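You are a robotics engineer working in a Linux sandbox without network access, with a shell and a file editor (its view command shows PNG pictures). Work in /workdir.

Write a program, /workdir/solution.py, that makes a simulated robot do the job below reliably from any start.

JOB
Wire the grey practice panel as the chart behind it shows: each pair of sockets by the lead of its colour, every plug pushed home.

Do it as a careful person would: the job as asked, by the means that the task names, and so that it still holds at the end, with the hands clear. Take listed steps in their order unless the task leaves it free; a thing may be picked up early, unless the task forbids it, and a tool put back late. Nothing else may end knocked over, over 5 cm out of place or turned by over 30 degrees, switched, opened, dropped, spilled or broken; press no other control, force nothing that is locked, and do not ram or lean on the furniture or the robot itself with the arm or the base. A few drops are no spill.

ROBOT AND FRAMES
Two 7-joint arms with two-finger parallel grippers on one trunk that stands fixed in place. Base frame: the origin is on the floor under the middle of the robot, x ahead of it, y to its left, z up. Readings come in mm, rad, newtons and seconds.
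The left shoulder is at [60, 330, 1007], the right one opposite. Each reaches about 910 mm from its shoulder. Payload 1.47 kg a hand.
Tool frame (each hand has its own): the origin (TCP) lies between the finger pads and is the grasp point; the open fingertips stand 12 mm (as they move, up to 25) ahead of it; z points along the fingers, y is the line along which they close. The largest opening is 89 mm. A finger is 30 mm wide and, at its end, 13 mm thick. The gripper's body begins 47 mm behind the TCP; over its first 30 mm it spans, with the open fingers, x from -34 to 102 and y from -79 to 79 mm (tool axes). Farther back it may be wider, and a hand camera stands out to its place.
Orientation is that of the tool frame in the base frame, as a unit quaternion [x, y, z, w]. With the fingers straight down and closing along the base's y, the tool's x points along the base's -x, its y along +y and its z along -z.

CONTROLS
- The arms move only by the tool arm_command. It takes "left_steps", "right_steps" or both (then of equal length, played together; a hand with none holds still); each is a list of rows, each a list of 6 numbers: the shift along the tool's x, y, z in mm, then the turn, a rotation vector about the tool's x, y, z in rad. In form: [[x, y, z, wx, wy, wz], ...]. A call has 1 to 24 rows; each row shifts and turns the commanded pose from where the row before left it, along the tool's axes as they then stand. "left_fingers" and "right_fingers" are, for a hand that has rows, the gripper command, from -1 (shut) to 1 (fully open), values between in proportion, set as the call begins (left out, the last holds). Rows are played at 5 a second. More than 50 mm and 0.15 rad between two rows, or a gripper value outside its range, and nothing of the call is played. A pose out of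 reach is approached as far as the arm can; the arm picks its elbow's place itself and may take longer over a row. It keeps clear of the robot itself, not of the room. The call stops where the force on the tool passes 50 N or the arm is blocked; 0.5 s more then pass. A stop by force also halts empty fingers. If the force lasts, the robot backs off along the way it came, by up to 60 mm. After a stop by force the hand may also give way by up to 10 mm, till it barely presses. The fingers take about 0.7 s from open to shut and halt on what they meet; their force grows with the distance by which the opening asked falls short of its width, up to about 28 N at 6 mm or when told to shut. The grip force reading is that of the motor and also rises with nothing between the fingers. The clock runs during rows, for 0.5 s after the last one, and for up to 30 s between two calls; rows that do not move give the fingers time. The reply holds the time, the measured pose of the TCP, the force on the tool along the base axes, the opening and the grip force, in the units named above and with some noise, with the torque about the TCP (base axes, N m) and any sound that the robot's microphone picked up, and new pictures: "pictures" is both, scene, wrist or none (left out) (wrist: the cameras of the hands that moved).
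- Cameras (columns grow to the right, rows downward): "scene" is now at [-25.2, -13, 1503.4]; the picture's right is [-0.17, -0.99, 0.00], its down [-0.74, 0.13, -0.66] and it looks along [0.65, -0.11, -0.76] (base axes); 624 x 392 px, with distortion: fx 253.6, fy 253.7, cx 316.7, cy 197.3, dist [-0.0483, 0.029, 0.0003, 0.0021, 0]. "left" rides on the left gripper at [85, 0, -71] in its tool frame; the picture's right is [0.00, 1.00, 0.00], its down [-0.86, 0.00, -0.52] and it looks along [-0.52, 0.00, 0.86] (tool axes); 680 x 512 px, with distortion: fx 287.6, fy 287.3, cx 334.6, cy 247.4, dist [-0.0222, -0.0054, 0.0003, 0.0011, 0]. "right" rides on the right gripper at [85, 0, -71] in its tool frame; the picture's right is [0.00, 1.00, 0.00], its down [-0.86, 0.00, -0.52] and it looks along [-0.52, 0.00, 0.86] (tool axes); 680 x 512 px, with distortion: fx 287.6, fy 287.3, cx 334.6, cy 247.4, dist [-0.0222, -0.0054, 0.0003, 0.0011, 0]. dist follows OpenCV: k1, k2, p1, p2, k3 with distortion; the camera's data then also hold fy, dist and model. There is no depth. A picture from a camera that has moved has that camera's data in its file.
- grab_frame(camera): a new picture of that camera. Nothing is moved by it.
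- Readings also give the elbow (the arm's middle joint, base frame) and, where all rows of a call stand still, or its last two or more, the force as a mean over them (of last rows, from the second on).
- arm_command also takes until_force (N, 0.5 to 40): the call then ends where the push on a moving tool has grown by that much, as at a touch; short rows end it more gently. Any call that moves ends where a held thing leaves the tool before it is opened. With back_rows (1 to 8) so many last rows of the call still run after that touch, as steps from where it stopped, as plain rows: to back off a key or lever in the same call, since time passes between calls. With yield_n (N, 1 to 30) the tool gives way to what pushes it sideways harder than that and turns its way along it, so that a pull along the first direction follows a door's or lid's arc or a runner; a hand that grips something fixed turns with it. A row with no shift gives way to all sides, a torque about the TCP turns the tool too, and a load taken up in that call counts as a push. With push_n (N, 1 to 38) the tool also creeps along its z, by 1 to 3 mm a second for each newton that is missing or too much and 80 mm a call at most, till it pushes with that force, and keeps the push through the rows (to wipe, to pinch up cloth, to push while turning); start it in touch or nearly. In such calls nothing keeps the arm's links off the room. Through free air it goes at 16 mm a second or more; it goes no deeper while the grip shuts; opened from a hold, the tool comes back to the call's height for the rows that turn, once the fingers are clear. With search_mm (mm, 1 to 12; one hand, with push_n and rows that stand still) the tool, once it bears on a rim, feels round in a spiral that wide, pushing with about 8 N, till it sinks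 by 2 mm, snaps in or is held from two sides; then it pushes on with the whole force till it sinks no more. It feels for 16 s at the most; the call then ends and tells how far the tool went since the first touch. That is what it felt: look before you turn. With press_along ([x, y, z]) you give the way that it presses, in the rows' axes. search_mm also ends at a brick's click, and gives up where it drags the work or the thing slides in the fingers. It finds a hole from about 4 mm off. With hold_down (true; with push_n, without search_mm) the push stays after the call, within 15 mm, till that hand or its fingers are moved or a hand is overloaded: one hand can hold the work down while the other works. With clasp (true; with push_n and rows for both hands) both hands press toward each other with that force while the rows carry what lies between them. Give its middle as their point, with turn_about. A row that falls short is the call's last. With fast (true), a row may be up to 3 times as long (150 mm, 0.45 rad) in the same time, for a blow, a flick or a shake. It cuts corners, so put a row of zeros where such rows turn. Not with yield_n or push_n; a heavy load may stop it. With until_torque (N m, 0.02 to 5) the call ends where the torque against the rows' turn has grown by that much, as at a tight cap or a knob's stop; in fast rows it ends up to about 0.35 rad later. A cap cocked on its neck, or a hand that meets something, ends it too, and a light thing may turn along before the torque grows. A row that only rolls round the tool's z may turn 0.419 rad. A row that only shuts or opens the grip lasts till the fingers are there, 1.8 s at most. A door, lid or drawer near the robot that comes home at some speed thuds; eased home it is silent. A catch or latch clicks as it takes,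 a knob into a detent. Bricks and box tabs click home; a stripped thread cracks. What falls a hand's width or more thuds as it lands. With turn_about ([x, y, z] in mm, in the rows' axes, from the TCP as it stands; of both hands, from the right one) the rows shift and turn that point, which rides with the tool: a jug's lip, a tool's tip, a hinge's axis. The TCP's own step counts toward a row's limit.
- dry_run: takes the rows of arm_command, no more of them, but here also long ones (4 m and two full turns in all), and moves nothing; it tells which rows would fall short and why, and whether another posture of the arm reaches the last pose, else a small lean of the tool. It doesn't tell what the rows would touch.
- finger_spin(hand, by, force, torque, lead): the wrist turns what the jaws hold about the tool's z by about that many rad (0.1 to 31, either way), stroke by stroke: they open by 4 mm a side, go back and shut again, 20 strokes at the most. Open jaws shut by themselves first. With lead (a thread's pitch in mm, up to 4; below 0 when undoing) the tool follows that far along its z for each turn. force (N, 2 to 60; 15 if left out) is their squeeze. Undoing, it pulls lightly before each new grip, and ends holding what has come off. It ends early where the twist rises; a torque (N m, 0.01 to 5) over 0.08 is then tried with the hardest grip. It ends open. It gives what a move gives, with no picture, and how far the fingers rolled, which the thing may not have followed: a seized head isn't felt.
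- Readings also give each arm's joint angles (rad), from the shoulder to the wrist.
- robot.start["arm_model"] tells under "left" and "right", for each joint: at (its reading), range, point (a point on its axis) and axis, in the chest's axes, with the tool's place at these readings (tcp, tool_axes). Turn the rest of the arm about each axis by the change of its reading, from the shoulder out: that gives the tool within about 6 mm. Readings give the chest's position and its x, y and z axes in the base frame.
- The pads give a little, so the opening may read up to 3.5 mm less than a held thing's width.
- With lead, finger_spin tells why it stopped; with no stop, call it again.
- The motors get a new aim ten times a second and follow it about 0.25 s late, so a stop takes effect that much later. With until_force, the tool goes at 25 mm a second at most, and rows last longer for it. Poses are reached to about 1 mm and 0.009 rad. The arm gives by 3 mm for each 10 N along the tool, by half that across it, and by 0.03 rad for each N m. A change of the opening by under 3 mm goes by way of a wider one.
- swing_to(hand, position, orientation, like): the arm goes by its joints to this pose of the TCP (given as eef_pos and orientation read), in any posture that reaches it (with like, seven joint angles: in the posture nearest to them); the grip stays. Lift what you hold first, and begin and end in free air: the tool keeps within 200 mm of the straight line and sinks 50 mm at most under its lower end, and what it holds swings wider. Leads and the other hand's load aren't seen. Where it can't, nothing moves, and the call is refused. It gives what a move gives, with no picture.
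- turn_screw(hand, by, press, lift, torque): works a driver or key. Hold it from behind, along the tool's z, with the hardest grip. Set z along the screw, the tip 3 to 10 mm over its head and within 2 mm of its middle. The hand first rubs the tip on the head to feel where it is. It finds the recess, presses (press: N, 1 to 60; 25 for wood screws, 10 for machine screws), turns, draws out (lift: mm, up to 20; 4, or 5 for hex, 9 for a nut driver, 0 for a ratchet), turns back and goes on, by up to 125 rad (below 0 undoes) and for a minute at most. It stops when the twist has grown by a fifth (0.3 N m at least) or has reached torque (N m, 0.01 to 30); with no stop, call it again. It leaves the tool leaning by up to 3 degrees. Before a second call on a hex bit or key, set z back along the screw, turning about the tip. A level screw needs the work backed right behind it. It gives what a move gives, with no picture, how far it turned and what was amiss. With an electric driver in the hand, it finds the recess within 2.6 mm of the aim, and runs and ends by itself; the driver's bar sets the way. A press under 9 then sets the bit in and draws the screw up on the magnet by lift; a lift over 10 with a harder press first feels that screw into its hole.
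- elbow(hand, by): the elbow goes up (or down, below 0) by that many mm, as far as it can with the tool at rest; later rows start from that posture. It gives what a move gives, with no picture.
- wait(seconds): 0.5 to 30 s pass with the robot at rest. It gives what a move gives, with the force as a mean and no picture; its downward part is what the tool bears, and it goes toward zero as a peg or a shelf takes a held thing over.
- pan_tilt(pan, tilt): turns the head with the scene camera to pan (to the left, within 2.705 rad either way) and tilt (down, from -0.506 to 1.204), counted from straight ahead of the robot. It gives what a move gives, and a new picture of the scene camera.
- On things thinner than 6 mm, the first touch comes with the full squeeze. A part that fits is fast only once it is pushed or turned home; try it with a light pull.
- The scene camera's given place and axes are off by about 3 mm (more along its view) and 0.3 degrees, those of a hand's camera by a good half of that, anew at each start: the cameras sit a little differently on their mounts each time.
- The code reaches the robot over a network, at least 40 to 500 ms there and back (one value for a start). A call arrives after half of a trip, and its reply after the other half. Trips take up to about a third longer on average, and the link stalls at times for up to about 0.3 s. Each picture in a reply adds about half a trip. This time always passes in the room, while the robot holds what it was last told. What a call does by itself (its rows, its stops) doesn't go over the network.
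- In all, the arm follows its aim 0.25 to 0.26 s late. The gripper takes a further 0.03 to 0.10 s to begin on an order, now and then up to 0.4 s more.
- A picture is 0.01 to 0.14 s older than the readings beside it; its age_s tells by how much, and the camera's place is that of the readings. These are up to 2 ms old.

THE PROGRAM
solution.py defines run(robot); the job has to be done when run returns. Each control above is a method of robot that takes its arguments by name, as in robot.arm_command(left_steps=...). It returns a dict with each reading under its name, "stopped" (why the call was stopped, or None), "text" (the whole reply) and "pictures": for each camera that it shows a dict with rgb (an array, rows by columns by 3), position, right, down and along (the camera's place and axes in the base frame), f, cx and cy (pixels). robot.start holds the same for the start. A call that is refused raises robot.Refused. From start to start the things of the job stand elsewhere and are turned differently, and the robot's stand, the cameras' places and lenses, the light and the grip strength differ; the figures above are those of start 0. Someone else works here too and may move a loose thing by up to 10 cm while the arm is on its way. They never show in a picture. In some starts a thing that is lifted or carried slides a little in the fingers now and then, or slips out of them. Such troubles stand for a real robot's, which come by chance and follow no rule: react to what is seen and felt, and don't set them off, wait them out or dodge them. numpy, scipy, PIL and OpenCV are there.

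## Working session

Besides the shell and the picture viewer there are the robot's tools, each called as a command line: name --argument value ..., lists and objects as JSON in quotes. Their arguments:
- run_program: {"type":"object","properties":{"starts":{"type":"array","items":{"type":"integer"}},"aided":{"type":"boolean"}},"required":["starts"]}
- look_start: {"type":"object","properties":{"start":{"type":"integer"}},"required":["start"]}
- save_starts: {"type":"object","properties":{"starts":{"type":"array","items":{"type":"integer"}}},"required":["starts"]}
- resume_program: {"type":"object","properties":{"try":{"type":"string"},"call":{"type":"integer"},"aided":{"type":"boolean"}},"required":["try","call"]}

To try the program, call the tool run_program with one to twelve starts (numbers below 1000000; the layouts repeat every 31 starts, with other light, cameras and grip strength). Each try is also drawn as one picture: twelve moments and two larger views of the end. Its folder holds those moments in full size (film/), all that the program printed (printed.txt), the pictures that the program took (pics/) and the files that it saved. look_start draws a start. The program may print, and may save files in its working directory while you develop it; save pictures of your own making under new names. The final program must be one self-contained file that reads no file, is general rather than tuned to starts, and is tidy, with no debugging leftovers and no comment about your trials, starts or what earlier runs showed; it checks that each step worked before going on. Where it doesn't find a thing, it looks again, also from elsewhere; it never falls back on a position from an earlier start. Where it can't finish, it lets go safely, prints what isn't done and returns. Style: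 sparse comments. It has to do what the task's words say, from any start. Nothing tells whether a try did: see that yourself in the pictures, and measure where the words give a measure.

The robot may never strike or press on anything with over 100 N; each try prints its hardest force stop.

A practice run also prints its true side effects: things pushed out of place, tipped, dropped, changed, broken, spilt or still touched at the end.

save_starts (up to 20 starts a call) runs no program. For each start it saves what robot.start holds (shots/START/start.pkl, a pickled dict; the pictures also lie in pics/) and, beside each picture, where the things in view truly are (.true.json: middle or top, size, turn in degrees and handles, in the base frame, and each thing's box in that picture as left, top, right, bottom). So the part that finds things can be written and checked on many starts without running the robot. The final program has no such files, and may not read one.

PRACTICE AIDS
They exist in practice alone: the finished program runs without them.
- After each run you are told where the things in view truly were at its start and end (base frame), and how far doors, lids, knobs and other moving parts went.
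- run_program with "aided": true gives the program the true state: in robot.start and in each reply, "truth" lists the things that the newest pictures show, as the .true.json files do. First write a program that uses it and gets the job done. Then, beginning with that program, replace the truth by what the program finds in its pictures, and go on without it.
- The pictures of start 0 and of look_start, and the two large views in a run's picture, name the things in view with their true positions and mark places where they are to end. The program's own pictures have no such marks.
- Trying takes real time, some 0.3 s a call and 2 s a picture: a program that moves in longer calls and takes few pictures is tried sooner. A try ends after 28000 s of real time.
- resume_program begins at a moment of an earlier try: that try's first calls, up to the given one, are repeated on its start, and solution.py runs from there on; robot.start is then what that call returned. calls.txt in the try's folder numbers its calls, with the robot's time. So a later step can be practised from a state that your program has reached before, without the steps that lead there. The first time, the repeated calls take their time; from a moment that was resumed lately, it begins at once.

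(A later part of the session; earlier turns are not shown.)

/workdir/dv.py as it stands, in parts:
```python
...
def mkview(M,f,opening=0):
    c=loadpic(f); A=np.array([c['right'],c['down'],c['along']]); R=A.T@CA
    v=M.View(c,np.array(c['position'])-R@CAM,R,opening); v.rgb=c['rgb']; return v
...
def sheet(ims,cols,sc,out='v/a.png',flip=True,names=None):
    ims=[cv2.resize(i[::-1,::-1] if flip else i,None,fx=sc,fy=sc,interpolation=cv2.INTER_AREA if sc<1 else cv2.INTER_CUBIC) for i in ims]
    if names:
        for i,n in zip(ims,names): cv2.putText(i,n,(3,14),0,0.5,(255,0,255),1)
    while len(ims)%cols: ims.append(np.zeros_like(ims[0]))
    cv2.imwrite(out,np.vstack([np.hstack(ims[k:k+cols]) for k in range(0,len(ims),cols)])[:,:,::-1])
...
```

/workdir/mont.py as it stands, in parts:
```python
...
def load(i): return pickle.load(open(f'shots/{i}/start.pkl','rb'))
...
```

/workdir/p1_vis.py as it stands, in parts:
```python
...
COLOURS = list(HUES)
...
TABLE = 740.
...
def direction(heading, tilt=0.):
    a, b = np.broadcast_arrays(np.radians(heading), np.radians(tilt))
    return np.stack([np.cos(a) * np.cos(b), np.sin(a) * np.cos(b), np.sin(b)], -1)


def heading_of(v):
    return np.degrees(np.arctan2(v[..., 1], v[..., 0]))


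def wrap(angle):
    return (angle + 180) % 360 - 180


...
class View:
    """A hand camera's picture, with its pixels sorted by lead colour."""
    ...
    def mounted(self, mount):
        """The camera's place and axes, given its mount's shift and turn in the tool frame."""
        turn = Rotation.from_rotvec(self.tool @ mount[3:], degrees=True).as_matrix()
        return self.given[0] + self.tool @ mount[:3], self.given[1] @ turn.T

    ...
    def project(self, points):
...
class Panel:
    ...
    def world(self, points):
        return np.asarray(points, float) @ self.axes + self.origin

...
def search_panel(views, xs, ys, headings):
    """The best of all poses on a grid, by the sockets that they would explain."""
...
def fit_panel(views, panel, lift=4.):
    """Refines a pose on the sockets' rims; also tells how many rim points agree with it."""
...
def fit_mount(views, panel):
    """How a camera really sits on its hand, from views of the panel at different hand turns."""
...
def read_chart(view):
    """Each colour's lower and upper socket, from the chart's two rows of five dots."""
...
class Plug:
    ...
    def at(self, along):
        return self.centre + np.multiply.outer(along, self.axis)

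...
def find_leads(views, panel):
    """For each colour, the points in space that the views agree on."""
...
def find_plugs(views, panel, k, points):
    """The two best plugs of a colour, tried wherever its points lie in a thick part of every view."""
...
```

```bash
cd /workdir; cat > p2_arm.py <<'E'


SHOULDERS = {'left': np.array([60., 330.]), 'right': np.array([60., -330.])}
SHUT, OPEN = 0., 26.


def tool_axes(yaw, pitch=0.):
    """Fingers down and the camera behind them, then pitched forward and turned by yaw."""
    return Rotation.from_euler('ZY', [yaw, 180 - pitch], degrees=True).as_matrix()


class Pose:
    def __init__(self, point, yaw=0., pitch=0.):
        self.point, self.yaw, self.pitch = np.array(point, float), float(yaw), float(pitch)

    def shifted(self, shift):
        return Pose(self.point + shift, self.yaw, self.pitch)

    def at_height(self, z):
        return Pose([*self.point[:2], z], self.yaw, self.pitch)


class Hand:
    """One arm. Its yaw is counted without wrapping, as the wrist can turn more than half a turn."""

    def __init__(self, robot, side, readings):
        self.robot, self.side, self.readings = robot, side, readings
        self.outward = 1 if side == 'left' else -1
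        self.mount = np.zeros(6)
        self.yaw = 0.

    def read(self, name):
        return self.readings[f'{self.side}_{name}']

    @property
    def axes(self):
        return Rotation.from_quat(self.read('orientation')).as_matrix()

    @property
    def pose(self):
        _, across, along = self.axes.T
        yaw = self.yaw + wrap(heading_of(across) - 90 - self.yaw)
        return Pose(self.read('eef_pos'), yaw, np.degrees(np.arctan2(along @ direction(yaw), -along[2])))

    def rows(self, path, step, turn):
        last, axes, rows = self.pose, self.axes, []
        for goal in path:
            change = np.array([goal.yaw - last.yaw, goal.pitch - last.pitch])
            shift = goal.point - last.point
            count = int(np.ceil(max(np.linalg.norm(shift) / step, np.linalg.norm(change) / turn, .1)))
            for i in range(1, count + 1):
                new = tool_axes(*(change * i / count + [last.yaw, last.pitch]))
                rows.append([*(shift / count @ axes), *Rotation.from_matrix(axes.T @ new).as_rotvec()])
                axes = new
            last = goal
        return np.array(rows).reshape(-1, 6)

    def play(self, rows, opening=None, **options):
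        for first in range(0, len(rows), 24):
            order = {f'{self.side}_steps': np.asarray(rows[first:first + 24], float).tolist()}
            if opening is not None:
                order[f'{self.side}_fingers'] = opening / 44.5 - 1
            reply = self.robot.arm_command(**order, **options)
            self.readings.update(reply)
            self.yaw = self.pose.yaw
            if reply['stopped']:
                break
        return reply

    def move(self, *path, step=40., rest=1, opening=None, **options):
        """Follows the path; tells whether it got through without a stop."""
        rows = np.r_[self.rows(path, step, 6.5), np.zeros((rest, 6))]
        reply = self.play(rows, opening, **options)
        dev.moved(self, path[-1], reply, options)  #D
        return not reply['stopped']

    def settle(self, goal, within=.7, **options):
        """Takes out what is left of the way to a pose."""
        for _ in range(4):
            turn = Rotation.from_matrix(self.axes.T @ tool_axes(goal.yaw, goal.pitch)).magnitude()
            if np.linalg.norm(self.pose.point - goal.point) < within and turn < .015:
                break
            if not self.move(goal, step=10, **options):
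                return False
        return np.linalg.norm(self.pose.point - goal.point) < within + 1.5

    def grip(self, opening):
        self.play(np.zeros((3, 6)), opening)
        return self.read('grip_width')

    def reaches(self, *path):
        answer = self.robot.dry_run(**{f'{self.side}_steps': self.rows(path, 1000, 45).tolist()})
        dev.note('dry', self.side, answer['text'][:150])  #D
        return 'fall short' not in answer['text']

    def distance(self, point):
        return float(np.linalg.norm(point[:2] - SHOULDERS[self.side]))

    def pulled_in(self, pose, reach=640.):
        """The pose, brought sideways toward the shoulder if it is too far from it."""
        ahead = pose.point[0] - SHOULDERS[self.side][0]
        room = np.sqrt(max(reach ** 2 - ahead ** 2, 0))
        middle = SHOULDERS[self.side][1]
        return pose.shifted([0, np.clip(pose.point[1], middle - room, middle + room) - pose.point[1], 0])

    def look(self):
        reply = self.robot.grab_frame(camera=self.side)
        dev.pic()  #D
        return View(reply['pictures'][self.side], self.pose.point, self.axes,
                    max(self.read('grip_width'), 0), self.mount)

    def look_from(self, pose, opening=SHUT):
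        self.move(self.pulled_in(pose), rest=3, opening=opening)
        return self.look()

    def rise(self, z=TABLE + 200):
        if self.pose.point[2] < z - 10:
            self.move(self.pose.at_height(z), step=25, rest=0)

    def park(self):
        home = Pose([330, 400 * self.outward, TABLE + 290])
        if np.linalg.norm(self.pose.point - home.point) > 25:
            self.rise()
            self.move(home, rest=0)
E
cat > devlib.py <<'E'


import pickle, time as _time
class Dev:
    def __init__(s): s.calls=[]; s.lines=[]; s.npic=0; s.keep=[]; s.t=0
    def note(s,*a):
        with np.printoptions(precision=1,suppress=True):
            s.lines.append(f'[{len(s.calls)} t{s.t:.0f} p{s.npic}] '+' '.join(f'{x:.2f}' if isinstance(x,float) else str(x) for x in a))
    def pic(s): s.npic+=1
    def store(s,kind,**k): s.keep.append((kind,len(s.calls),s.npic,k))
    def moved(s,h,goal,r,options):
        p=h.pose; extra=[l for l in r['text'].split('\n') if not l.startswith(('left','right','chest','head','time_s'))]
        s.note('  mv',h.side[0],goal.point,'%.0f'%goal.yaw,'err',p.point-goal.point,'%.1f'%(p.yaw-goal.yaw),'F',np.array(r.get(h.side+'_mean force',r[h.side+'_ft_force'])),'w',r[h.side+'_grip_width'],options or '',(r['stopped'] or '')[:70],str(extra)[:150] if extra else '')
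    def save(s):
        open('notes.txt','w').write('\n'.join(s.lines)+'\n'); pickle.dump((s.calls,s.keep),open('log.pkl','wb'))
dev=Dev()
class Proxy:
    def __init__(s,r): s._r=r; s.start=r.start; s.Refused=r.Refused; dev.keep.append(('start',0,0,{k:v for k,v in r.start.items() if k!='pictures'}))
    def __getattr__(s,n):
        def f(**k):
            r=getattr(s._r,n)(**k); dev.t=r.get('time_s',dev.t)
            dev.calls.append((n,k,{a:b for a,b in r.items() if a!='pictures'})); return r
        return f
_run=run
def run(robot):
    import traceback
    try: _run(Proxy(robot))
    except Exception:
        dev.note(traceback.format_exc()); print(traceback.format_exc())
    finally: dev.save()
E
cat > build.py <<'E'
import sys,re
parts=['p1_vis.py','p2_arm.py']+[a for a in sys.argv[1:] if a.endswith('.py')]
if len(parts)==2: parts+=['p3_plan.py','p4_job.py']
s=''.join(open(p).read() for p in parts)
if 'final' in sys.argv: s=''.join(l for l in s.splitlines(True) if not l.rstrip().endswith('#D'))
else: s+=open('devlib.py').read()
open('solution.py','w').write(s)
compile(s,'solution.py','exec'); print(len(s.splitlines()),'lines')
E
cat > e6.py <<'E'

def run(robot):
    rd=dict(robot.start); H={s:Hand(robot,s,rd) for s in SHOULDERS}
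    H['left'].park()
    v=H['right'].look_from(Pose([420,0,970],0,20))
    sc,panel=search_panel([v],np.arange(450,720,2.5),np.arange(-300,300,2.5),np.arange(-20,21,1.))
    panel,n=fit_panel([v],panel); dev.note('panel',sc,n,panel.origin,panel.heading)
    for side in('right','left'):
        h=H[side]; H['left' if side=='right' else 'right'].park()
        vs=[h.look_from(Pose(panel.world(p),panel.heading+y,t)) for p,y,t in (((-110,0,360),0,55),((-160,100,220),-28,15),((-160,-100,220),28,15),((-60,0,220),0,0),((-70,0,140),0,10))]
        dev.note(read_chart(vs[0]))
        for sub in (vs,vs[:4],vs[1:],vs[1:4]):
            m,q,res=fit_mount(sub,panel); dev.note(side,m[:3],m[3:]*100,res,q.world([65,0,0]),q.heading)
        h.mount=m
        for k in range(2):
            g=Pose(panel.world([-100+20*k,30*k*h.outward,100]),10*k); h.move(g); h.settle(g)
        h.move(g,opening=OPEN,rest=3); h.look(); h.rise()
    print(robot.grab_frame(camera='scene').keys())
E
python3 build.py e6.py
```

```text
596 lines
```

run_program --starts '[3,16,12,18]' --aided true

```text
start 3: the program ran to its end; ended at 75 s after 41 calls; force stops 0; side effects: none; picture: runs/010_start3/film.png
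truly, at the start (base frame, mm): blue lead middle [439.0, 113.0, 743.0]; blue plug middle [533.0, 79.0, 746.0], turned -120.0 degrees; blue plug middle [516.0, 49.0, 746.0], turned -120.0 degrees; red lead middle [388.0, -38.0, 743.0]; red plug middle [489.0, -32.0, 746.0], turned -97.0 degrees; red plug middle [484.0, -67.0, 746.0], turned -97.0 degrees; yellow lead middle [374.0, -153.0, 744.0]; yellow plug middle [470.0, -110.0, 746.0], turned -77.0 degrees; yellow plug middle [468.0, -145.0, 746.0], turned -70.0 degrees; orange lead middle [379.0, -201.0, 744.0]; orange plug middle [473.0, -190.0, 746.0], turned -94.0 degrees; orange plug middle [482.0, -215.0, 746.0], turned -90.0 degrees; green lead middle [349.0, -308.0, 743.0]; green plug middle [440.0, -266.0, 746.0], turned -75.0 degrees; green plug middle [449.0, -300.0, 746.0], turned -75.0 degrees; practice panel middle [657.0, -163.0, 807.0], turned -91.0 degrees
truly, at the end (base frame, mm): blue lead middle [439.0, 113.0, 743.0]; blue plug middle [533.0, 79.0, 746.0], turned -120.0 degrees; blue plug middle [516.0, 49.0, 746.0], turned -120.0 degrees; red lead middle [388.0, -38.0, 743.0]; red plug middle [489.0, -32.0, 746.0], turned -97.0 degrees; red plug middle [484.0, -67.0, 746.0], turned -97.0 degrees; yellow lead middle [374.0, -153.0, 744.0]; yellow plug middle [470.0, -110.0, 746.0], turned -77.0 degrees; yellow plug middle [468.0, -145.0, 746.0], turned -70.0 degrees; orange lead middle [379.0, -201.0, 744.0]; orange plug middle [473.0, -190.0, 746.0], turned -94.0 degrees; orange plug middle [482.0, -215.0, 746.0], turned -90.0 degrees; green lead middle [349.0, -308.0, 743.0]; green plug middle [440.0, -266.0, 746.0], turned -75.0 degrees; green plug middle [449.0, -300.0, 746.0],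 turned -75.0 degrees; practice panel middle [657.0, -163.0, 807.0], turned -91.0 degrees
dict_keys(['stopped', 'text', 'taken', 'truth', 'pictures'])

start 16: the program ran to its end; ended at 62 s after 43 calls; force stops 0; side effects: none; picture: runs/010_start16/film.png
truly, at the start (base frame, mm): blue lead middle [384.0, 240.0, 743.0]; blue plug middle [477.0, 276.0, 746.0], turned -79.0 degrees; blue plug middle [484.0, 242.0, 746.0], turned -79.0 degrees; red lead middle [389.0, 162.0, 743.0]; red plug middle [488.0, 178.0, 746.0], turned -91.0 degrees; red plug middle [488.0, 143.0, 746.0], turned -91.0 degrees; yellow lead middle [392.0, 59.0, 743.0]; yellow plug middle [487.0, 91.0, 746.0], turned -82.0 degrees; yellow plug middle [492.0, 56.0, 746.0], turned -82.0 degrees; orange lead middle [367.0, -3.0, 743.0]; orange plug middle [466.0, 11.0, 746.0], turned -93.0 degrees; orange plug middle [465.0, -24.0, 746.0], turned -93.0 degrees; green lead middle [433.0, -179.0, 743.0]; green plug middle [505.0, -109.0, 746.0], turned -56.0 degrees; green plug middle [524.0, -138.0, 746.0], turned -56.0 degrees; practice panel middle [634.0, 92.0, 807.0], turned -94.0 degrees
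truly, at the end (base frame, mm): blue lead middle [384.0, 240.0, 743.0]; blue plug middle [477.0, 276.0, 746.0], turned -79.0 degrees; blue plug middle [484.0, 242.0, 746.0], turned -79.0 degrees; red lead middle [389.0, 162.0, 743.0]; red plug middle [488.0, 178.0, 746.0], turned -91.0 degrees; red plug middle [488.0, 143.0, 746.0], turned -91.0 degrees; yellow lead middle [392.0, 59.0, 743.0]; yellow plug middle [487.0, 91.0, 746.0], turned -82.0 degrees; yellow plug middle [492.0, 56.0, 746.0], turned -82.0 degrees; orange lead middle [367.0, -3.0, 743.0]; orange plug middle [466.0, 11.0, 746.0], turned -93.0 degrees; orange plug middle [465.0, -24.0, 746.0], turned -93.0 degrees; green lead middle [433.0, -179.0, 743.0]; green plug middle [505.0, -109.0, 746.0], turned -56.0 degrees; green plug middle [524.0, -138.0, 746.0], turned -56.0 degrees; practice panel middle [634.0, 92.0, 807.0], turned -94.0 degrees
dict_keys(['stopped', 'text', 'taken', 'truth', 'pictures'])

start 12: the program ran to its end; ended at 57 s after 42 calls; force stops 0; side effects: none; picture: runs/010_start12/film.png
truly, at the start (base frame, mm): blue lead middle [440.0, 26.0, 743.0]; blue plug middle [536.0, 53.0, 746.0], turned -84.0 degrees; blue plug middle [539.0, 18.0, 746.0], turned -84.0 degrees; red lead middle [420.0, -75.0, 743.0]; red plug middle [508.0, -27.0, 746.0], turned -71.0 degrees; red plug middle [519.0, -60.0, 746.0], turned -71.0 degrees; yellow lead middle [475.0, -132.0, 743.0]; yellow plug middle [575.0, -120.0, 746.0], turned -93.0 degrees; yellow plug middle [573.0, -155.0, 746.0], turned -93.0 degrees; orange lead middle [545.0, -282.0, 743.0]; orange plug middle [632.0, -292.0, 746.0], turned -87.0 degrees; orange plug middle [634.0, -327.0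, 746.0], turned -87.0 degrees; green lead middle [455.0, -335.0, 743.0]; green plug middle [550.0, -302.0, 746.0], turned -81.0 degrees; green plug middle [555.0, -337.0, 746.0], turned -81.0 degrees; brass spacer middle [428.0, 215.0, 749.0], turned -90.0 degrees
truly, at the end (base frame, mm): blue lead middle [440.0, 26.0, 743.0]; blue plug middle [536.0, 53.0, 746.0], turned -84.0 degrees; blue plug middle [539.0, 18.0, 746.0], turned -84.0 degrees; red lead middle [420.0, -75.0, 743.0]; red plug middle [508.0, -27.0, 746.0], turned -71.0 degrees; red plug middle [519.0, -60.0, 746.0], turned -71.0 degrees; yellow lead middle [475.0, -132.0, 743.0]; yellow plug middle [575.0, -120.0, 746.0], turned -93.0 degrees; yellow plug middle [573.0, -155.0, 746.0], turned -93.0 degrees; orange lead middle [545.0, -282.0, 743.0]; orange plug middle [632.0, -292.0, 746.0], turned -87.0 degrees; orange plug middle [634.0, -327.0, 746.0], turned -87.0 degrees; green lead middle [455.0, -335.0, 743.0]; green plug middle [550.0, -302.0, 746.0], turned -81.0 degrees; green plug middle [555.0, -337.0, 746.0], turned -81.0 degrees; practice panel middle [697.0, -81.0, 807.0], turned -89.0 degrees
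dict_keys(['stopped', 'text', 'taken', 'truth', 'pictures'])

start 18: the program ran to its end; ended at 63 s after 43 calls; force stops 0; side effects: none; picture: runs/010_start18/film.png
truly, at the start (base frame, mm): blue lead middle [447.0, 214.0, 743.0]; blue plug middle [547.0, 214.0, 746.0], turned -100.0 degrees; blue plug middle [541.0, 179.0, 746.0], turned -100.0 degrees; red lead middle [445.0, 66.0, 743.0]; red plug middle [525.0, 127.0, 746.0], turned -62.0 degrees; red plug middle [541.0, 96.0, 746.0], turned -62.0 degrees; yellow lead middle [440.0, -10.0, 744.0]; yellow plug middle [533.0, 35.0, 746.0], turned -69.0 degrees; yellow plug middle [535.0, 4.0, 746.0], turned -72.0 degrees; orange lead middle [467.0, -51.0, 743.0]; orange plug middle [566.0, -43.0, 746.0], turned -92.0 degrees; orange plug middle [563.0, -74.0, 746.0], turned -97.0 degrees; green lead middle [610.0, -251.0, 743.0]; green plug middle [687.0, -196.0, 746.0], turned -53.0 degrees; green plug middle [708.0, -223.0, 746.0], turned -53.0 degrees; brass spacer middle [428.0, 365.0, 749.0], turned -90.0 degrees
truly, at the end (base frame, mm): blue lead middle [447.0, 214.0, 743.0]; blue plug middle [547.0, 214.0, 746.0], turned -100.0 degrees; blue plug middle [541.0, 179.0, 746.0], turned -100.0 degrees; red lead middle [445.0, 66.0, 743.0]; red plug middle [525.0, 127.0, 746.0], turned -62.0 degrees; red plug middle [541.0, 96.0, 746.0], turned -62.0 degrees; yellow lead middle [440.0, -10.0, 744.0]; yellow plug middle [533.0, 35.0, 746.0], turned -69.0 degrees; yellow plug middle [535.0, 4.0, 746.0], turned -72.0 degrees; orange lead middle [467.0, -51.0, 743.0]; orange plug middle [566.0, -43.0, 746.0], turned -92.0 degrees; orange plug middle [563.0, -74.0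, 746.0], turned -97.0 degrees; green lead middle [610.0, -251.0, 743.0]; green plug middle [687.0, -196.0, 746.0], turned -53.0 degrees; green plug middle [708.0, -223.0, 746.0], turned -53.0 degrees; practice panel middle [691.0, 58.0, 807.0], turned -93.0 degrees
dict_keys(['stopped', 'text', 'taken', 'truth', 'pictures'])
```

```bash
cd /workdir; for s in 3 16 12 18; do echo == $s; grep -v '  mv' runs/010_start$s/notes.txt | cut -c1-150 | grep -v '{0: '; done; grep '  mv' runs/010_start3/notes.txt | cut -c1-140; ls runs/010_start3/pics/*.png | tr '\n' ' '
```

```text
== 3
[3 t6 p1] panel 7.2941694 216 [ 589.2 -162.2  735.4] -0.63
[13 t25 p6] right [-1.8  0.5 -3.3] [ -1.5 -35.   -7.6] 0.12 [ 656.3 -162.   741.4] -0.62
[13 t25 p6] right [-2.4  0.6 -3.4] [ -0.2 -17.1  -7. ] 0.09 [ 656.3 -162.   740.8] -0.62
[13 t25 p6] right [-1.7  0.4 -4.2] [ -2.8 -36.1  -9.3] 0.12 [ 656.3 -162.1  742.3] -0.61
[13 t25 p6] right [-2.4  0.5 -3.7] [ -2.4 -18.1  -7.1] 0.10 [ 656.3 -162.1  741.1] -0.64
[32 t61 p12] left [-0.5  0.3  3.8] [-21.6 -23.4 -12.7] 0.11 [ 656.6 -162.7  739.7] -0.60
[32 t61 p12] left [-0.6  0.3  3.7] [-21.9 -19.9 -12.8] 0.11 [ 656.6 -162.7  739.5] -0.60
[32 t61 p12] left [-0.3  0.3  4.7] [-17.7 -25.8 -20.7] 0.09 [ 656.5 -162.5  738.9] -0.49
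[32 t61 p12] left [-0.5  0.5  5.1] [-15.8 -18.5 -19.7] 0.09 [ 656.5 -162.4  738.4] -0.49
== 16
[3 t4 p1] panel 8.779485 217 [567.4  96.4 740.4] -3.90
[13 t20 p6] right [-0.9  0.3  0.9] [  5.9 -13.4   3.4] 0.11 [634.3  91.8 740.4] -3.96
[13 t20 p6] right [-0.8  0.5  1. ] [  8.8 -17.8   4.5] 0.12 [634.3  91.8 740.6] -3.96
[13 t20 p6] right [-0.8  0.2  2.1] [  5.1 -15.    2.6] 0.09 [634.2  91.8 739.5] -3.96
[13 t20 p6] right [-0.8  0.5  2.2] [  7.2 -15.2   7.1] 0.08 [634.2  91.7 739.4] -4.00
[33 t50 p12] left [-1.2 -1.1 -0.9] [ -4.1 -15.7 -13.2] 0.08 [634.2  91.9 739.9] -3.96
[33 t50 p12] left [-1.1 -1.  -0.9] [ -2.  -17.2 -12.4] 0.08 [634.2  91.9 740. ] -3.96
[33 t50 p12] left [-1.2 -1.3 -0.4] [ -4.1 -15.8 -16.4] 0.08 [634.2  91.9 739.5] -3.93
[33 t50 p12] left [-1.2 -1.1 -0.4] [ -3.1 -15.6 -12.8] 0.08 [634.2  91.9 739.5] -3.97
== 12
[3 t5 p1] panel 7.9097104 195 [631.4 -82.4 740.9] 1.04
[13 t20 p6] right [ 0.1  0.3 -0.7] [-11.4   8.9  10.3] 0.15 [695.9 -80.7 741. ] 0.89
[13 t20 p6] right [ 0.7  0.4 -0.7] [-9.5 -5.7 10.9] 0.15 [695.9 -80.6 741.5] 0.89
[13 t20 p6] right [0.2 0.1 1. ] [-7.   7.8 -2. ] 0.09 [695.9 -80.6 739.4] 1.04
[13 t20 p6] right [0.6 0.1 0.9] [-5.7 -1.2 -1.6] 0.08 [695.9 -80.6 740. ] 1.04
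[33 t48 p12] left [-1.2  0.5  1.2] [ -8.  -26.1 -14.1] 0.09 [697.2 -80.2 740.2] 0.95
[33 t48 p12] left [-1.5  0.7  1.1] [ -6.  -18.  -13.3] 0.08 [697.2 -80.2 739.9] 0.95
[33 t48 p12] left [-1.2  0.5  1.2] [ -6.4 -26.7 -16.1] 0.10 [697.2 -80.1 740.2] 0.98
[33 t48 p12] left [-1.5  0.8  1.4] [ -3.5 -17.2 -12.8] 0.08 [697.2 -80.1 739.6] 0.97
== 18
[3 t4 p1] panel 7.912162 197 [626.7  57.7 742.5] -2.52
[13 t20 p6] right [1.6 1.4 0.6] [-18.9   0.   -8.5] 0.13 [689.9  57.8 741.6] -2.53
[13 t20 p6] right [1.5 1.4 0.6] [-19.2   2.9  -8.4] 0.12 [689.9  57.8 741.5] -2.53
[13 t20 p6] right [1.6 0.9 0.5] [-12.5  -0.1 -28.1] 0.09 [689.9  57.9 741.7] -2.29
[13 t20 p6] right [1.6 0.7 0.4] [-14.3   1.7 -30.6] 0.10 [689.9  57.9 741.6] -2.27
[32 t50 p12] left [0.3 1.6 1.5] [  4.4 -15.4  -5.1] 0.08 [690.6  58.4 739.8] -2.65
[32 t50 p12] left [0.4 1.7 1.6] [  6.1 -18.5  -4.5] 0.08 [690.6  58.4 739.9] -2.65
[32 t50 p12] left [0.3 1.5 1.9] [  5.1 -15.3  -8.7] 0.08 [690.6  58.4 739.5] -2.61
[32 t50 p12] left [0.3 1.7 1.8] [  5.8 -17.3  -5.5] 0.07 [690.6  58.4 739.6] -2.65
[1 t3 p0]   mv l [ 330.  400. 1030.] 0 err [-0.4  1.  -1. ] 0.0 F [0.  0.1 0.1] w 88.80   
[2 t6 p0]   mv r [420.   0. 970.] 0 err [-1.3 -0.1 -1.7] -0.1 F [ 0.6  0.8 -0.1] w 0.10   
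[4 t11 p1]   mv r [ 479.2 -160.9 1095.4] -1 err [0.3 1.4 2.2] 0.2 F [ 0.2 -0.4  0.4] w 0.10   
[6 t15 p2]   mv r [430.3 -60.4 955.4] -29 err [ 2.6 -0.9  0.3] -0.1 F [-0.2  0.1 -0.2] w 0.10   
[8 t19 p3]   mv r [ 428.1 -260.4  955.4] 27 err [-2.1  0.5 -0.8] -0.0 F [ 0.1 -0.3  0.1] w 0.10   
[10 t22 p4]   mv r [ 529.2 -161.5  955.4] -1 err [-0.  -0.1  0.2] -0.1 F [-0.   0.4  0.4] w 0.10   
[12 t25 p5]   mv r [ 519.2 -161.4  875.4] -1 err [ 0.8 -0.4  0.3] 0.0 F [ 0.2 -0.3 -0.2] w 0.10   
[14 t29 p6]   mv r [ 489.2 -161.   835.4] 0 err [ 0.6  0.7 -0.8] -0.2 F [ 0.3 -0.2 -1. ] w 0.10   
[15 t31 p6]   mv r [ 489.2 -161.   835.4] 0 err [-0.6 -0.3  0.1] 0.2 F [-0.5 -0.5  0.3] w 0.10   
[16 t32 p6]   mv r [ 508.9 -191.3  835.4] 10 err [-0.2  0.5  1. ] -0.0 F [-0.4  0.   0.4] w 0.10   
[17 t34 p6]   mv r [ 508.9 -191.3  835.4] 10 err [ 0.4 -0.7 -0.7] -0.0 F [ 0.4 -0.5 -1.1] w 0.10   
[18 t35 p6]   mv r [ 508.9 -191.3  835.4] 10 err [-0.1  0.2 -0.4] -0.0 F [-0.5  0.6 -0.5] w 0.10   
[19 t37 p6]   mv r [ 508.9 -191.3  835.4] 10 err [0.6 0.3 0.5] -0.0 F [0.2 0.1 0.1] w 25.80   
[21 t39 p7]   mv r [ 509.5 -191.   940. ] 10 err [-0.6  0.1  0.4] -0.0 F [ 0.2  0.5 -0.2] w 25.80   
[22 t42 p7]   mv r [ 330. -400. 1030.] 0 err [0.7 2.  0.6] 0.0 F [-0.7  1.1 -0.6] w 25.80   
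[23 t47 p7]   mv l [ 479.2 -153.6 1095.4] -1 err [ 0.3 -0.   0.1] 0.1 F [ 0.3 -0.1  0.4] w 0.00   
[25 t51 p8]   mv l [430.3 -60.4 955.4] -29 err [-0.6  0.3  0.7] 0.1 F [-0.1  0.1 -0. ] w 0.00   
[27 t55 p9]   mv l [ 428.1 -193.5  955.4] 27 err [-0.6  0.4 -0.4] -0.4 F [-0.  -0.5 -0.2] w 0.00   
[29 t58 p10]   mv l [ 529.2 -105.2  955.4] -1 err [-0.  -0.4  0.2] 0.2 F [0.1 0.3 0.1] w 0.00   
[31 t61 p11]   mv l [ 519.2 -115.8  875.4] -1 err [ 0.4  0.5 -0.3] -0.3 F [ 0.1 -0.1 -0.3] w 0.00   
[33 t64 p12]   mv l [ 489.2 -161.   835.4] 0 err [-0.  -0.6  0.3] 0.2 F [-0.4  0.7  0.3] w 0.00   
[34 t66 p12]   mv l [ 509.6 -131.3  835.4] 10 err [ 0.4  0.4 -0.6] -0.1 F [-0.2  0.2 -0.3] w 0.00   
[35 t67 p12]   mv l [ 509.6 -131.3  835.4] 10 err [ 0.1 -1.1  0.6] -0.1 F [ 0.3 -0.5  0.3] w 0.00   
[36 t69 p12]   mv l [ 509.6 -131.3  835.4] 10 err [ 0.1  1.4 -0. ] 0.4 F [ 0.4 -0.1  0.4] w 0.00   
[37 t70 p12]   mv l [ 509.6 -131.3  835.4] 10 err [ 0.1 -0.4 -0. ] -0.1 F [ 0.8 -0.4 -0.1] w 0.00   
[38 t72 p12]   mv l [ 509.6 -131.3  835.4] 10 err [-0.1 -0.3 -0.1] -0.1 F [ 0.   0.3 -0. ] w 25.80   
[40 t74 p13]   mv l [ 509.5 -131.6  940. ] 10 err [ 0.   0.4 -0.2] -0.1 F [ 0.6  0.  -0.8] w 25.80   
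runs/010_start3/pics/000_left.png runs/010_start3/pics/000_right.png runs/010_start3/pics/000_scene.png runs/010_start3/pics/004_right.png runs/010_start3/pics/006_right.png runs/010_start3/pics/009_right.png runs/010_start3/pics/011_right.png runs/010_start3/pics/014_right.png runs/010_start3/pics/016_right.png runs/010_start3/pics/025_right.png runs/010_start3/pics/030_left.png runs/010_start3/pics/033_left.png runs/010_start3/pics/035_left.png runs/010_start3/pics/038_left.png runs/010_start3/pics/040_left.png runs/010_start3/pics/049_left.png runs/010_start3/pics/051_scene.png 
```

```bash
cd /workdir; cat >> dv.py <<'E'
def wrist(run):
    return [f for f in sorted(glob.glob(f'runs/{run}/pics/*.png'),key=lambda f:int(os.path.basename(f).split('_')[0])) if 'scene' not in f and not os.path.basename(f).startswith('000')]
def calls(run): return pickle.load(open(f'runs/{run}/log.pkl','rb'))
def drawplugs(v,plugs,im=None):
    im=v.rgb.copy() if im is None else im
    for g in plugs:
        uv=v.project(g.at(np.array([-29.,-18,14,29])))[0]
        P=[tuple(int(round(x)) for x in p) for p in uv]
        cv2.line(im,P[0],P[3],(255,255,255),1); cv2.circle(im,P[3],2,(255,0,255),-1); cv2.circle(im,P[2],1,(0,0,0),-1); cv2.circle(im,P[1],1,(0,0,0),-1)
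    return im
E
cat > t7.py <<'E'
import p1_vis as M, time
from dv import *
np.set_printoptions(suppress=True,precision=1)
ims=[]
for s in (3,16,12,18):
  F=wrist(f'010_start{s}'); C,_=calls(f'010_start{s}')
  tr=[t for _,_,r in C for t in r.get('truth') or []]
  for fs in (F[1:6],F[7:12]):
    vs=[mkview(M,f) for f in fs]
    sc,p=M.search_panel(vs[1:3],np.arange(450,720,2.5),np.arange(-300,300,2.5),np.arange(-8,9,1.))
    m,q,res=M.fit_mount(vs[1:],p)
    for v in vs: v.origin,v.axes=v.mounted(m)
    V=vs[1:4]
    p,n=M.fit_panel(V,q)
    t=time.time(); cl=M.find_leads(V,p); t1=time.time()-t
    t=time.time(); pl=[M.find_plugs(V,p,k,cl[k]) for k in range(5)]; t2=time.time()-t
    print(s,q.world([65,0,0]),[len(c) for c in cl],'%.1f %.1f'%(t1,t2))
    o=''; E=[]
    for k in range(5):
        T=[t for t in tr if t['name']==M.COLOURS[k]+' plug']
        for g in pl[k]:
            t=min(T,key=lambda t:np.linalg.norm(g.centre-t['centre'])) if T else None
            o+=f" {M.COLOURS[k][0]}{g.score:.2f}/{np.linalg.norm((g.centre-t['centre'])[:2]):.1f}/{g.centre[2]-746.5:.1f}/{M.wrap(g.heading-t['yaw']-90):.0f}/{g.tilt:.0f}" if t else ' ?'
            E.append((g.centre-t['centre'])@g.axis)
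    print('   ',o,'ax %.1f'%np.median(E))
    if s==12 and fs[0].endswith('right.png'): ims=[drawplugs(v,sum(pl,[])) for v in vs[1:]]
sheet(ims,2,1)
E
python3 t7.py
```

```text
3 [ 656.1 -162.   742.2] [850, 6750, 4016, 752, 2842] 0.8 4.6
     r0.79/2.8/1.7/0/-0 r0.78/1.9/1.5/1/0 o0.91/2.5/1.7/-0/0 y0.93/2.3/1.5/0/1 y0.92/2.0/1.7/-0/1 g0.79/2.6/1.8/-0/1 g0.74/2.9/1.7/-1/-0 b0.76/2.6/2.5/1/1 b0.71/2.7/1.7/3/-0 ax -2.3
3 [ 656.6 -162.6  738.8] [901, 5967, 4477, 826, 7306] 0.7 4.9
     r0.85/1.4/-1.9/1/-1 r0.83/2.3/-1.5/1/-0 o0.93/1.9/-1.7/-0/0 o0.92/1.7/-1.4/-1/-0 y0.94/1.6/-1.7/-0/1 y0.93/1.9/-1.8/1/-0 g0.77/2.3/-1.3/-1/0 g0.73/2.3/-1.2/-1/1 b0.79/1.9/-0.8/-0/2 b0.74/2.0/-1.4/1/0 ax -1.9
16 [634.3  91.8 739.4] [945, 7559, 4906, 1593, 13649] 0.6 4.3
     r0.88/2.2/-1.0/-0/-0 r0.85/1.7/-1.2/0/-1 o0.93/1.3/-1.1/0/-0 y0.89/1.9/-1.0/1/1 g0.70/1.9/1.1/-6/-5 g0.59/2.3/-2.1/-5/-5 b0.82/2.0/-0.9/1/-1 b0.78/2.0/-1.1/1/-1 ax -1.9
16 [634.2  91.9 739.5] [958, 7382, 4768, 1758, 15351] 0.7 5.1
     r0.86/2.1/-1.1/0/-1 r0.85/1.6/-1.1/0/-1 o0.92/1.1/-0.9/0/-0 y0.93/2.0/-0.8/0/0 y0.92/1.6/-1.1/1/-0 g0.73/1.3/-0.6/-5/-4 g0.67/1.7/1.1/-3/-2 b0.85/2.1/-1.1/1/-1 b0.81/1.9/-0.9/1/0 ax -1.7
12 [696.  -80.6 739.5] [972, 5525, 4180, 1339, 16606] 0.7 4.0
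     r0.83/2.4/-1.1/0/-0 r0.81/2.6/-1.1/0/-1 o0.87/2.8/-0.5/-2/-3 o0.84/2.7/-0.8/-2/-2 y0.90/2.7/-1.2/-0/-1 y0.88/2.9/-0.8/-0/1 g0.61/2.9/0.2/2/2 g0.59/3.3/-0.1/-3/-4 ax -2.7
12 [697.1 -80.1 740.1] [991, 2296, 4416, 1357, 16330] 0.6 4.2
     r0.83/1.2/-0.6/-0/-1 r0.82/1.4/-0.7/0/-0 o0.88/2.3/0.3/-1/-1 o0.83/1.9/-0.2/-2/-2 y0.90/2.0/-0.4/-1/0 y0.90/1.8/-0.5/-1/0 g0.63/2.7/0.4/-3/-4 g0.60/2.5/1.8/2/3 ax -1.6
18 [689.9  57.9 741.7] [1006, 6543, 4731, 1516, 16103] 0.5 4.5
     r0.78/3.2/0.8/-0/-2 r0.78/2.8/1.1/-0/-1 o0.87/1.7/1.4/-0/-0 o0.84/2.1/1.6/-1/-1 y0.91/2.6/1.4/-0/-0 y0.89/2.1/1.4/-0/-0 g0.33/2.0/1.5/-11/-9 g0.31/2.6/1.4/22/12 ax -2.2
18 [690.5  58.4 739.4] [1016, 7212, 4892, 1482, 16713] 0.7 3.9
     r0.83/2.1/-1.3/-1/-1 r0.82/2.0/-1.2/-1/-1 o0.87/2.0/-1.2/-1/-1 y0.91/1.6/-1.1/-1/-0 y0.90/2.1/-0.9/0/0 g0.32/4.1/0.6/33/23 b0.69/2.0/-1.2/1/-1 ax -1.5
```

View /workdir/v/a.png

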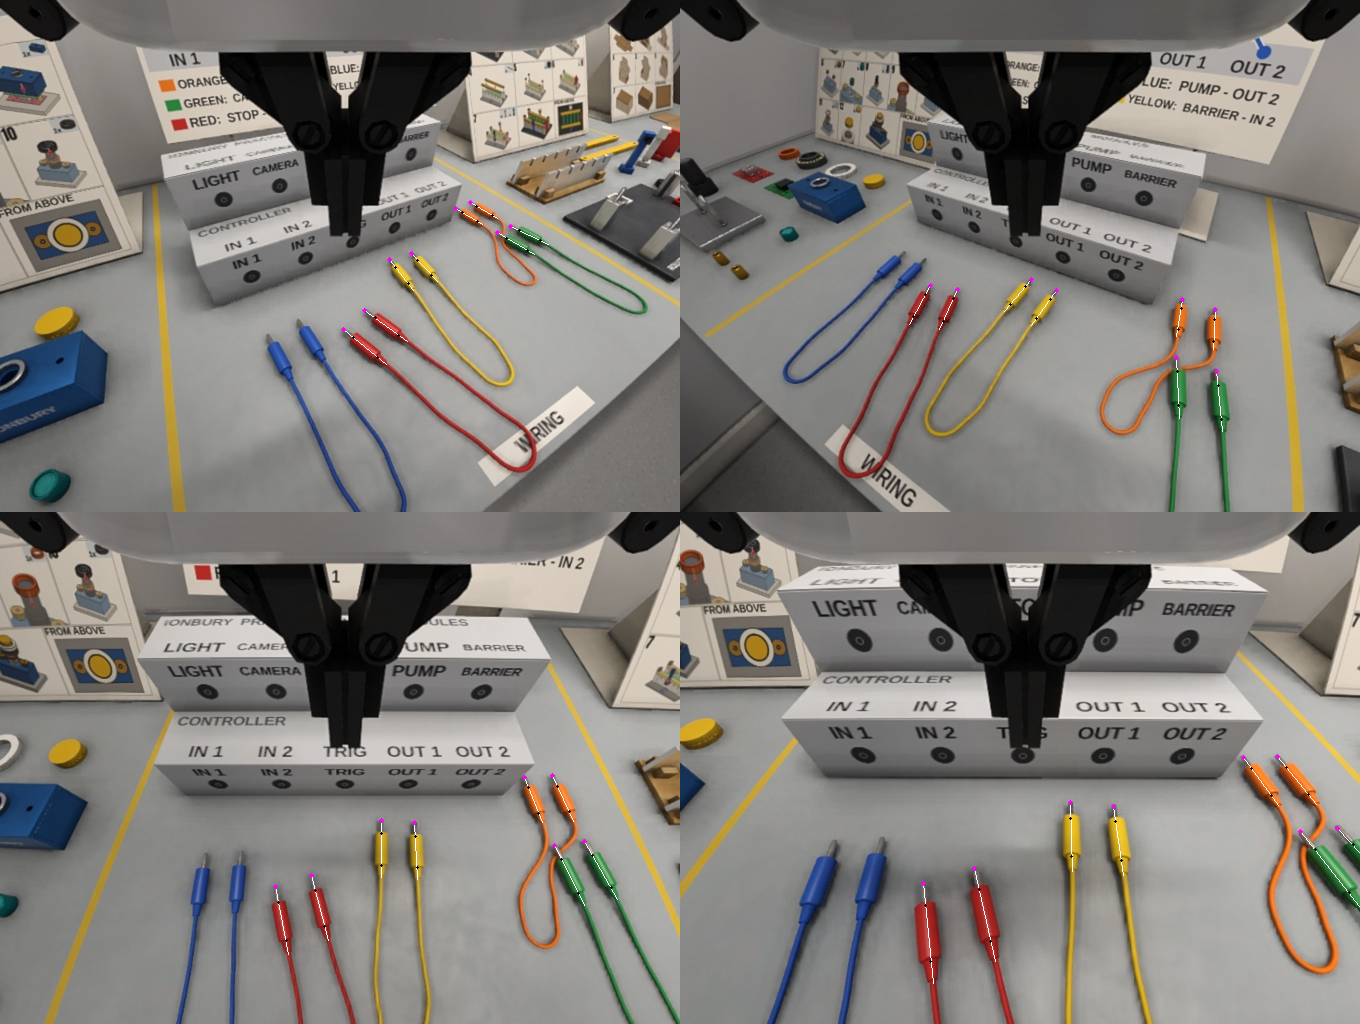

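```bash
cd /workdir; cat > t8.py <<'E'
import p1_vis as M, time
from dv import *
ims=[]
for run,i,box in (('010_start12',3,(460,280,680,440)),('010_start16',3,(440,250,660,410)),('010_start18',2,(440,200,660,360)),('010_start3',3,(30,300,250,460))):
    v=mkview(M,wrist(run)[i]); x0,y0,x1,y1=box
    a=v.rgb[::-1,::-1][y0:y1,x0:x1]; l=(v.label[::-1,::-1][y0:y1,x0:x1]>=0).astype(np.uint8)
    a=cv2.resize(a,None,fx=3,fy=3,interpolation=cv2.INTER_NEAREST); l=cv2.resize(l,None,fx=3,fy=3,interpolation=cv2.INTER_NEAREST)
    a=np.clip(a*1.3,0,255).astype(np.uint8)
    a[cv2.morphologyEx(l,cv2.MORPH_GRADIENT,np.ones((2,2),np.uint8))>0]=255; ims.append(a)
sheet(ims,2,1,flip=False)
E
python3 t8.py
```

```text
(no output)
```

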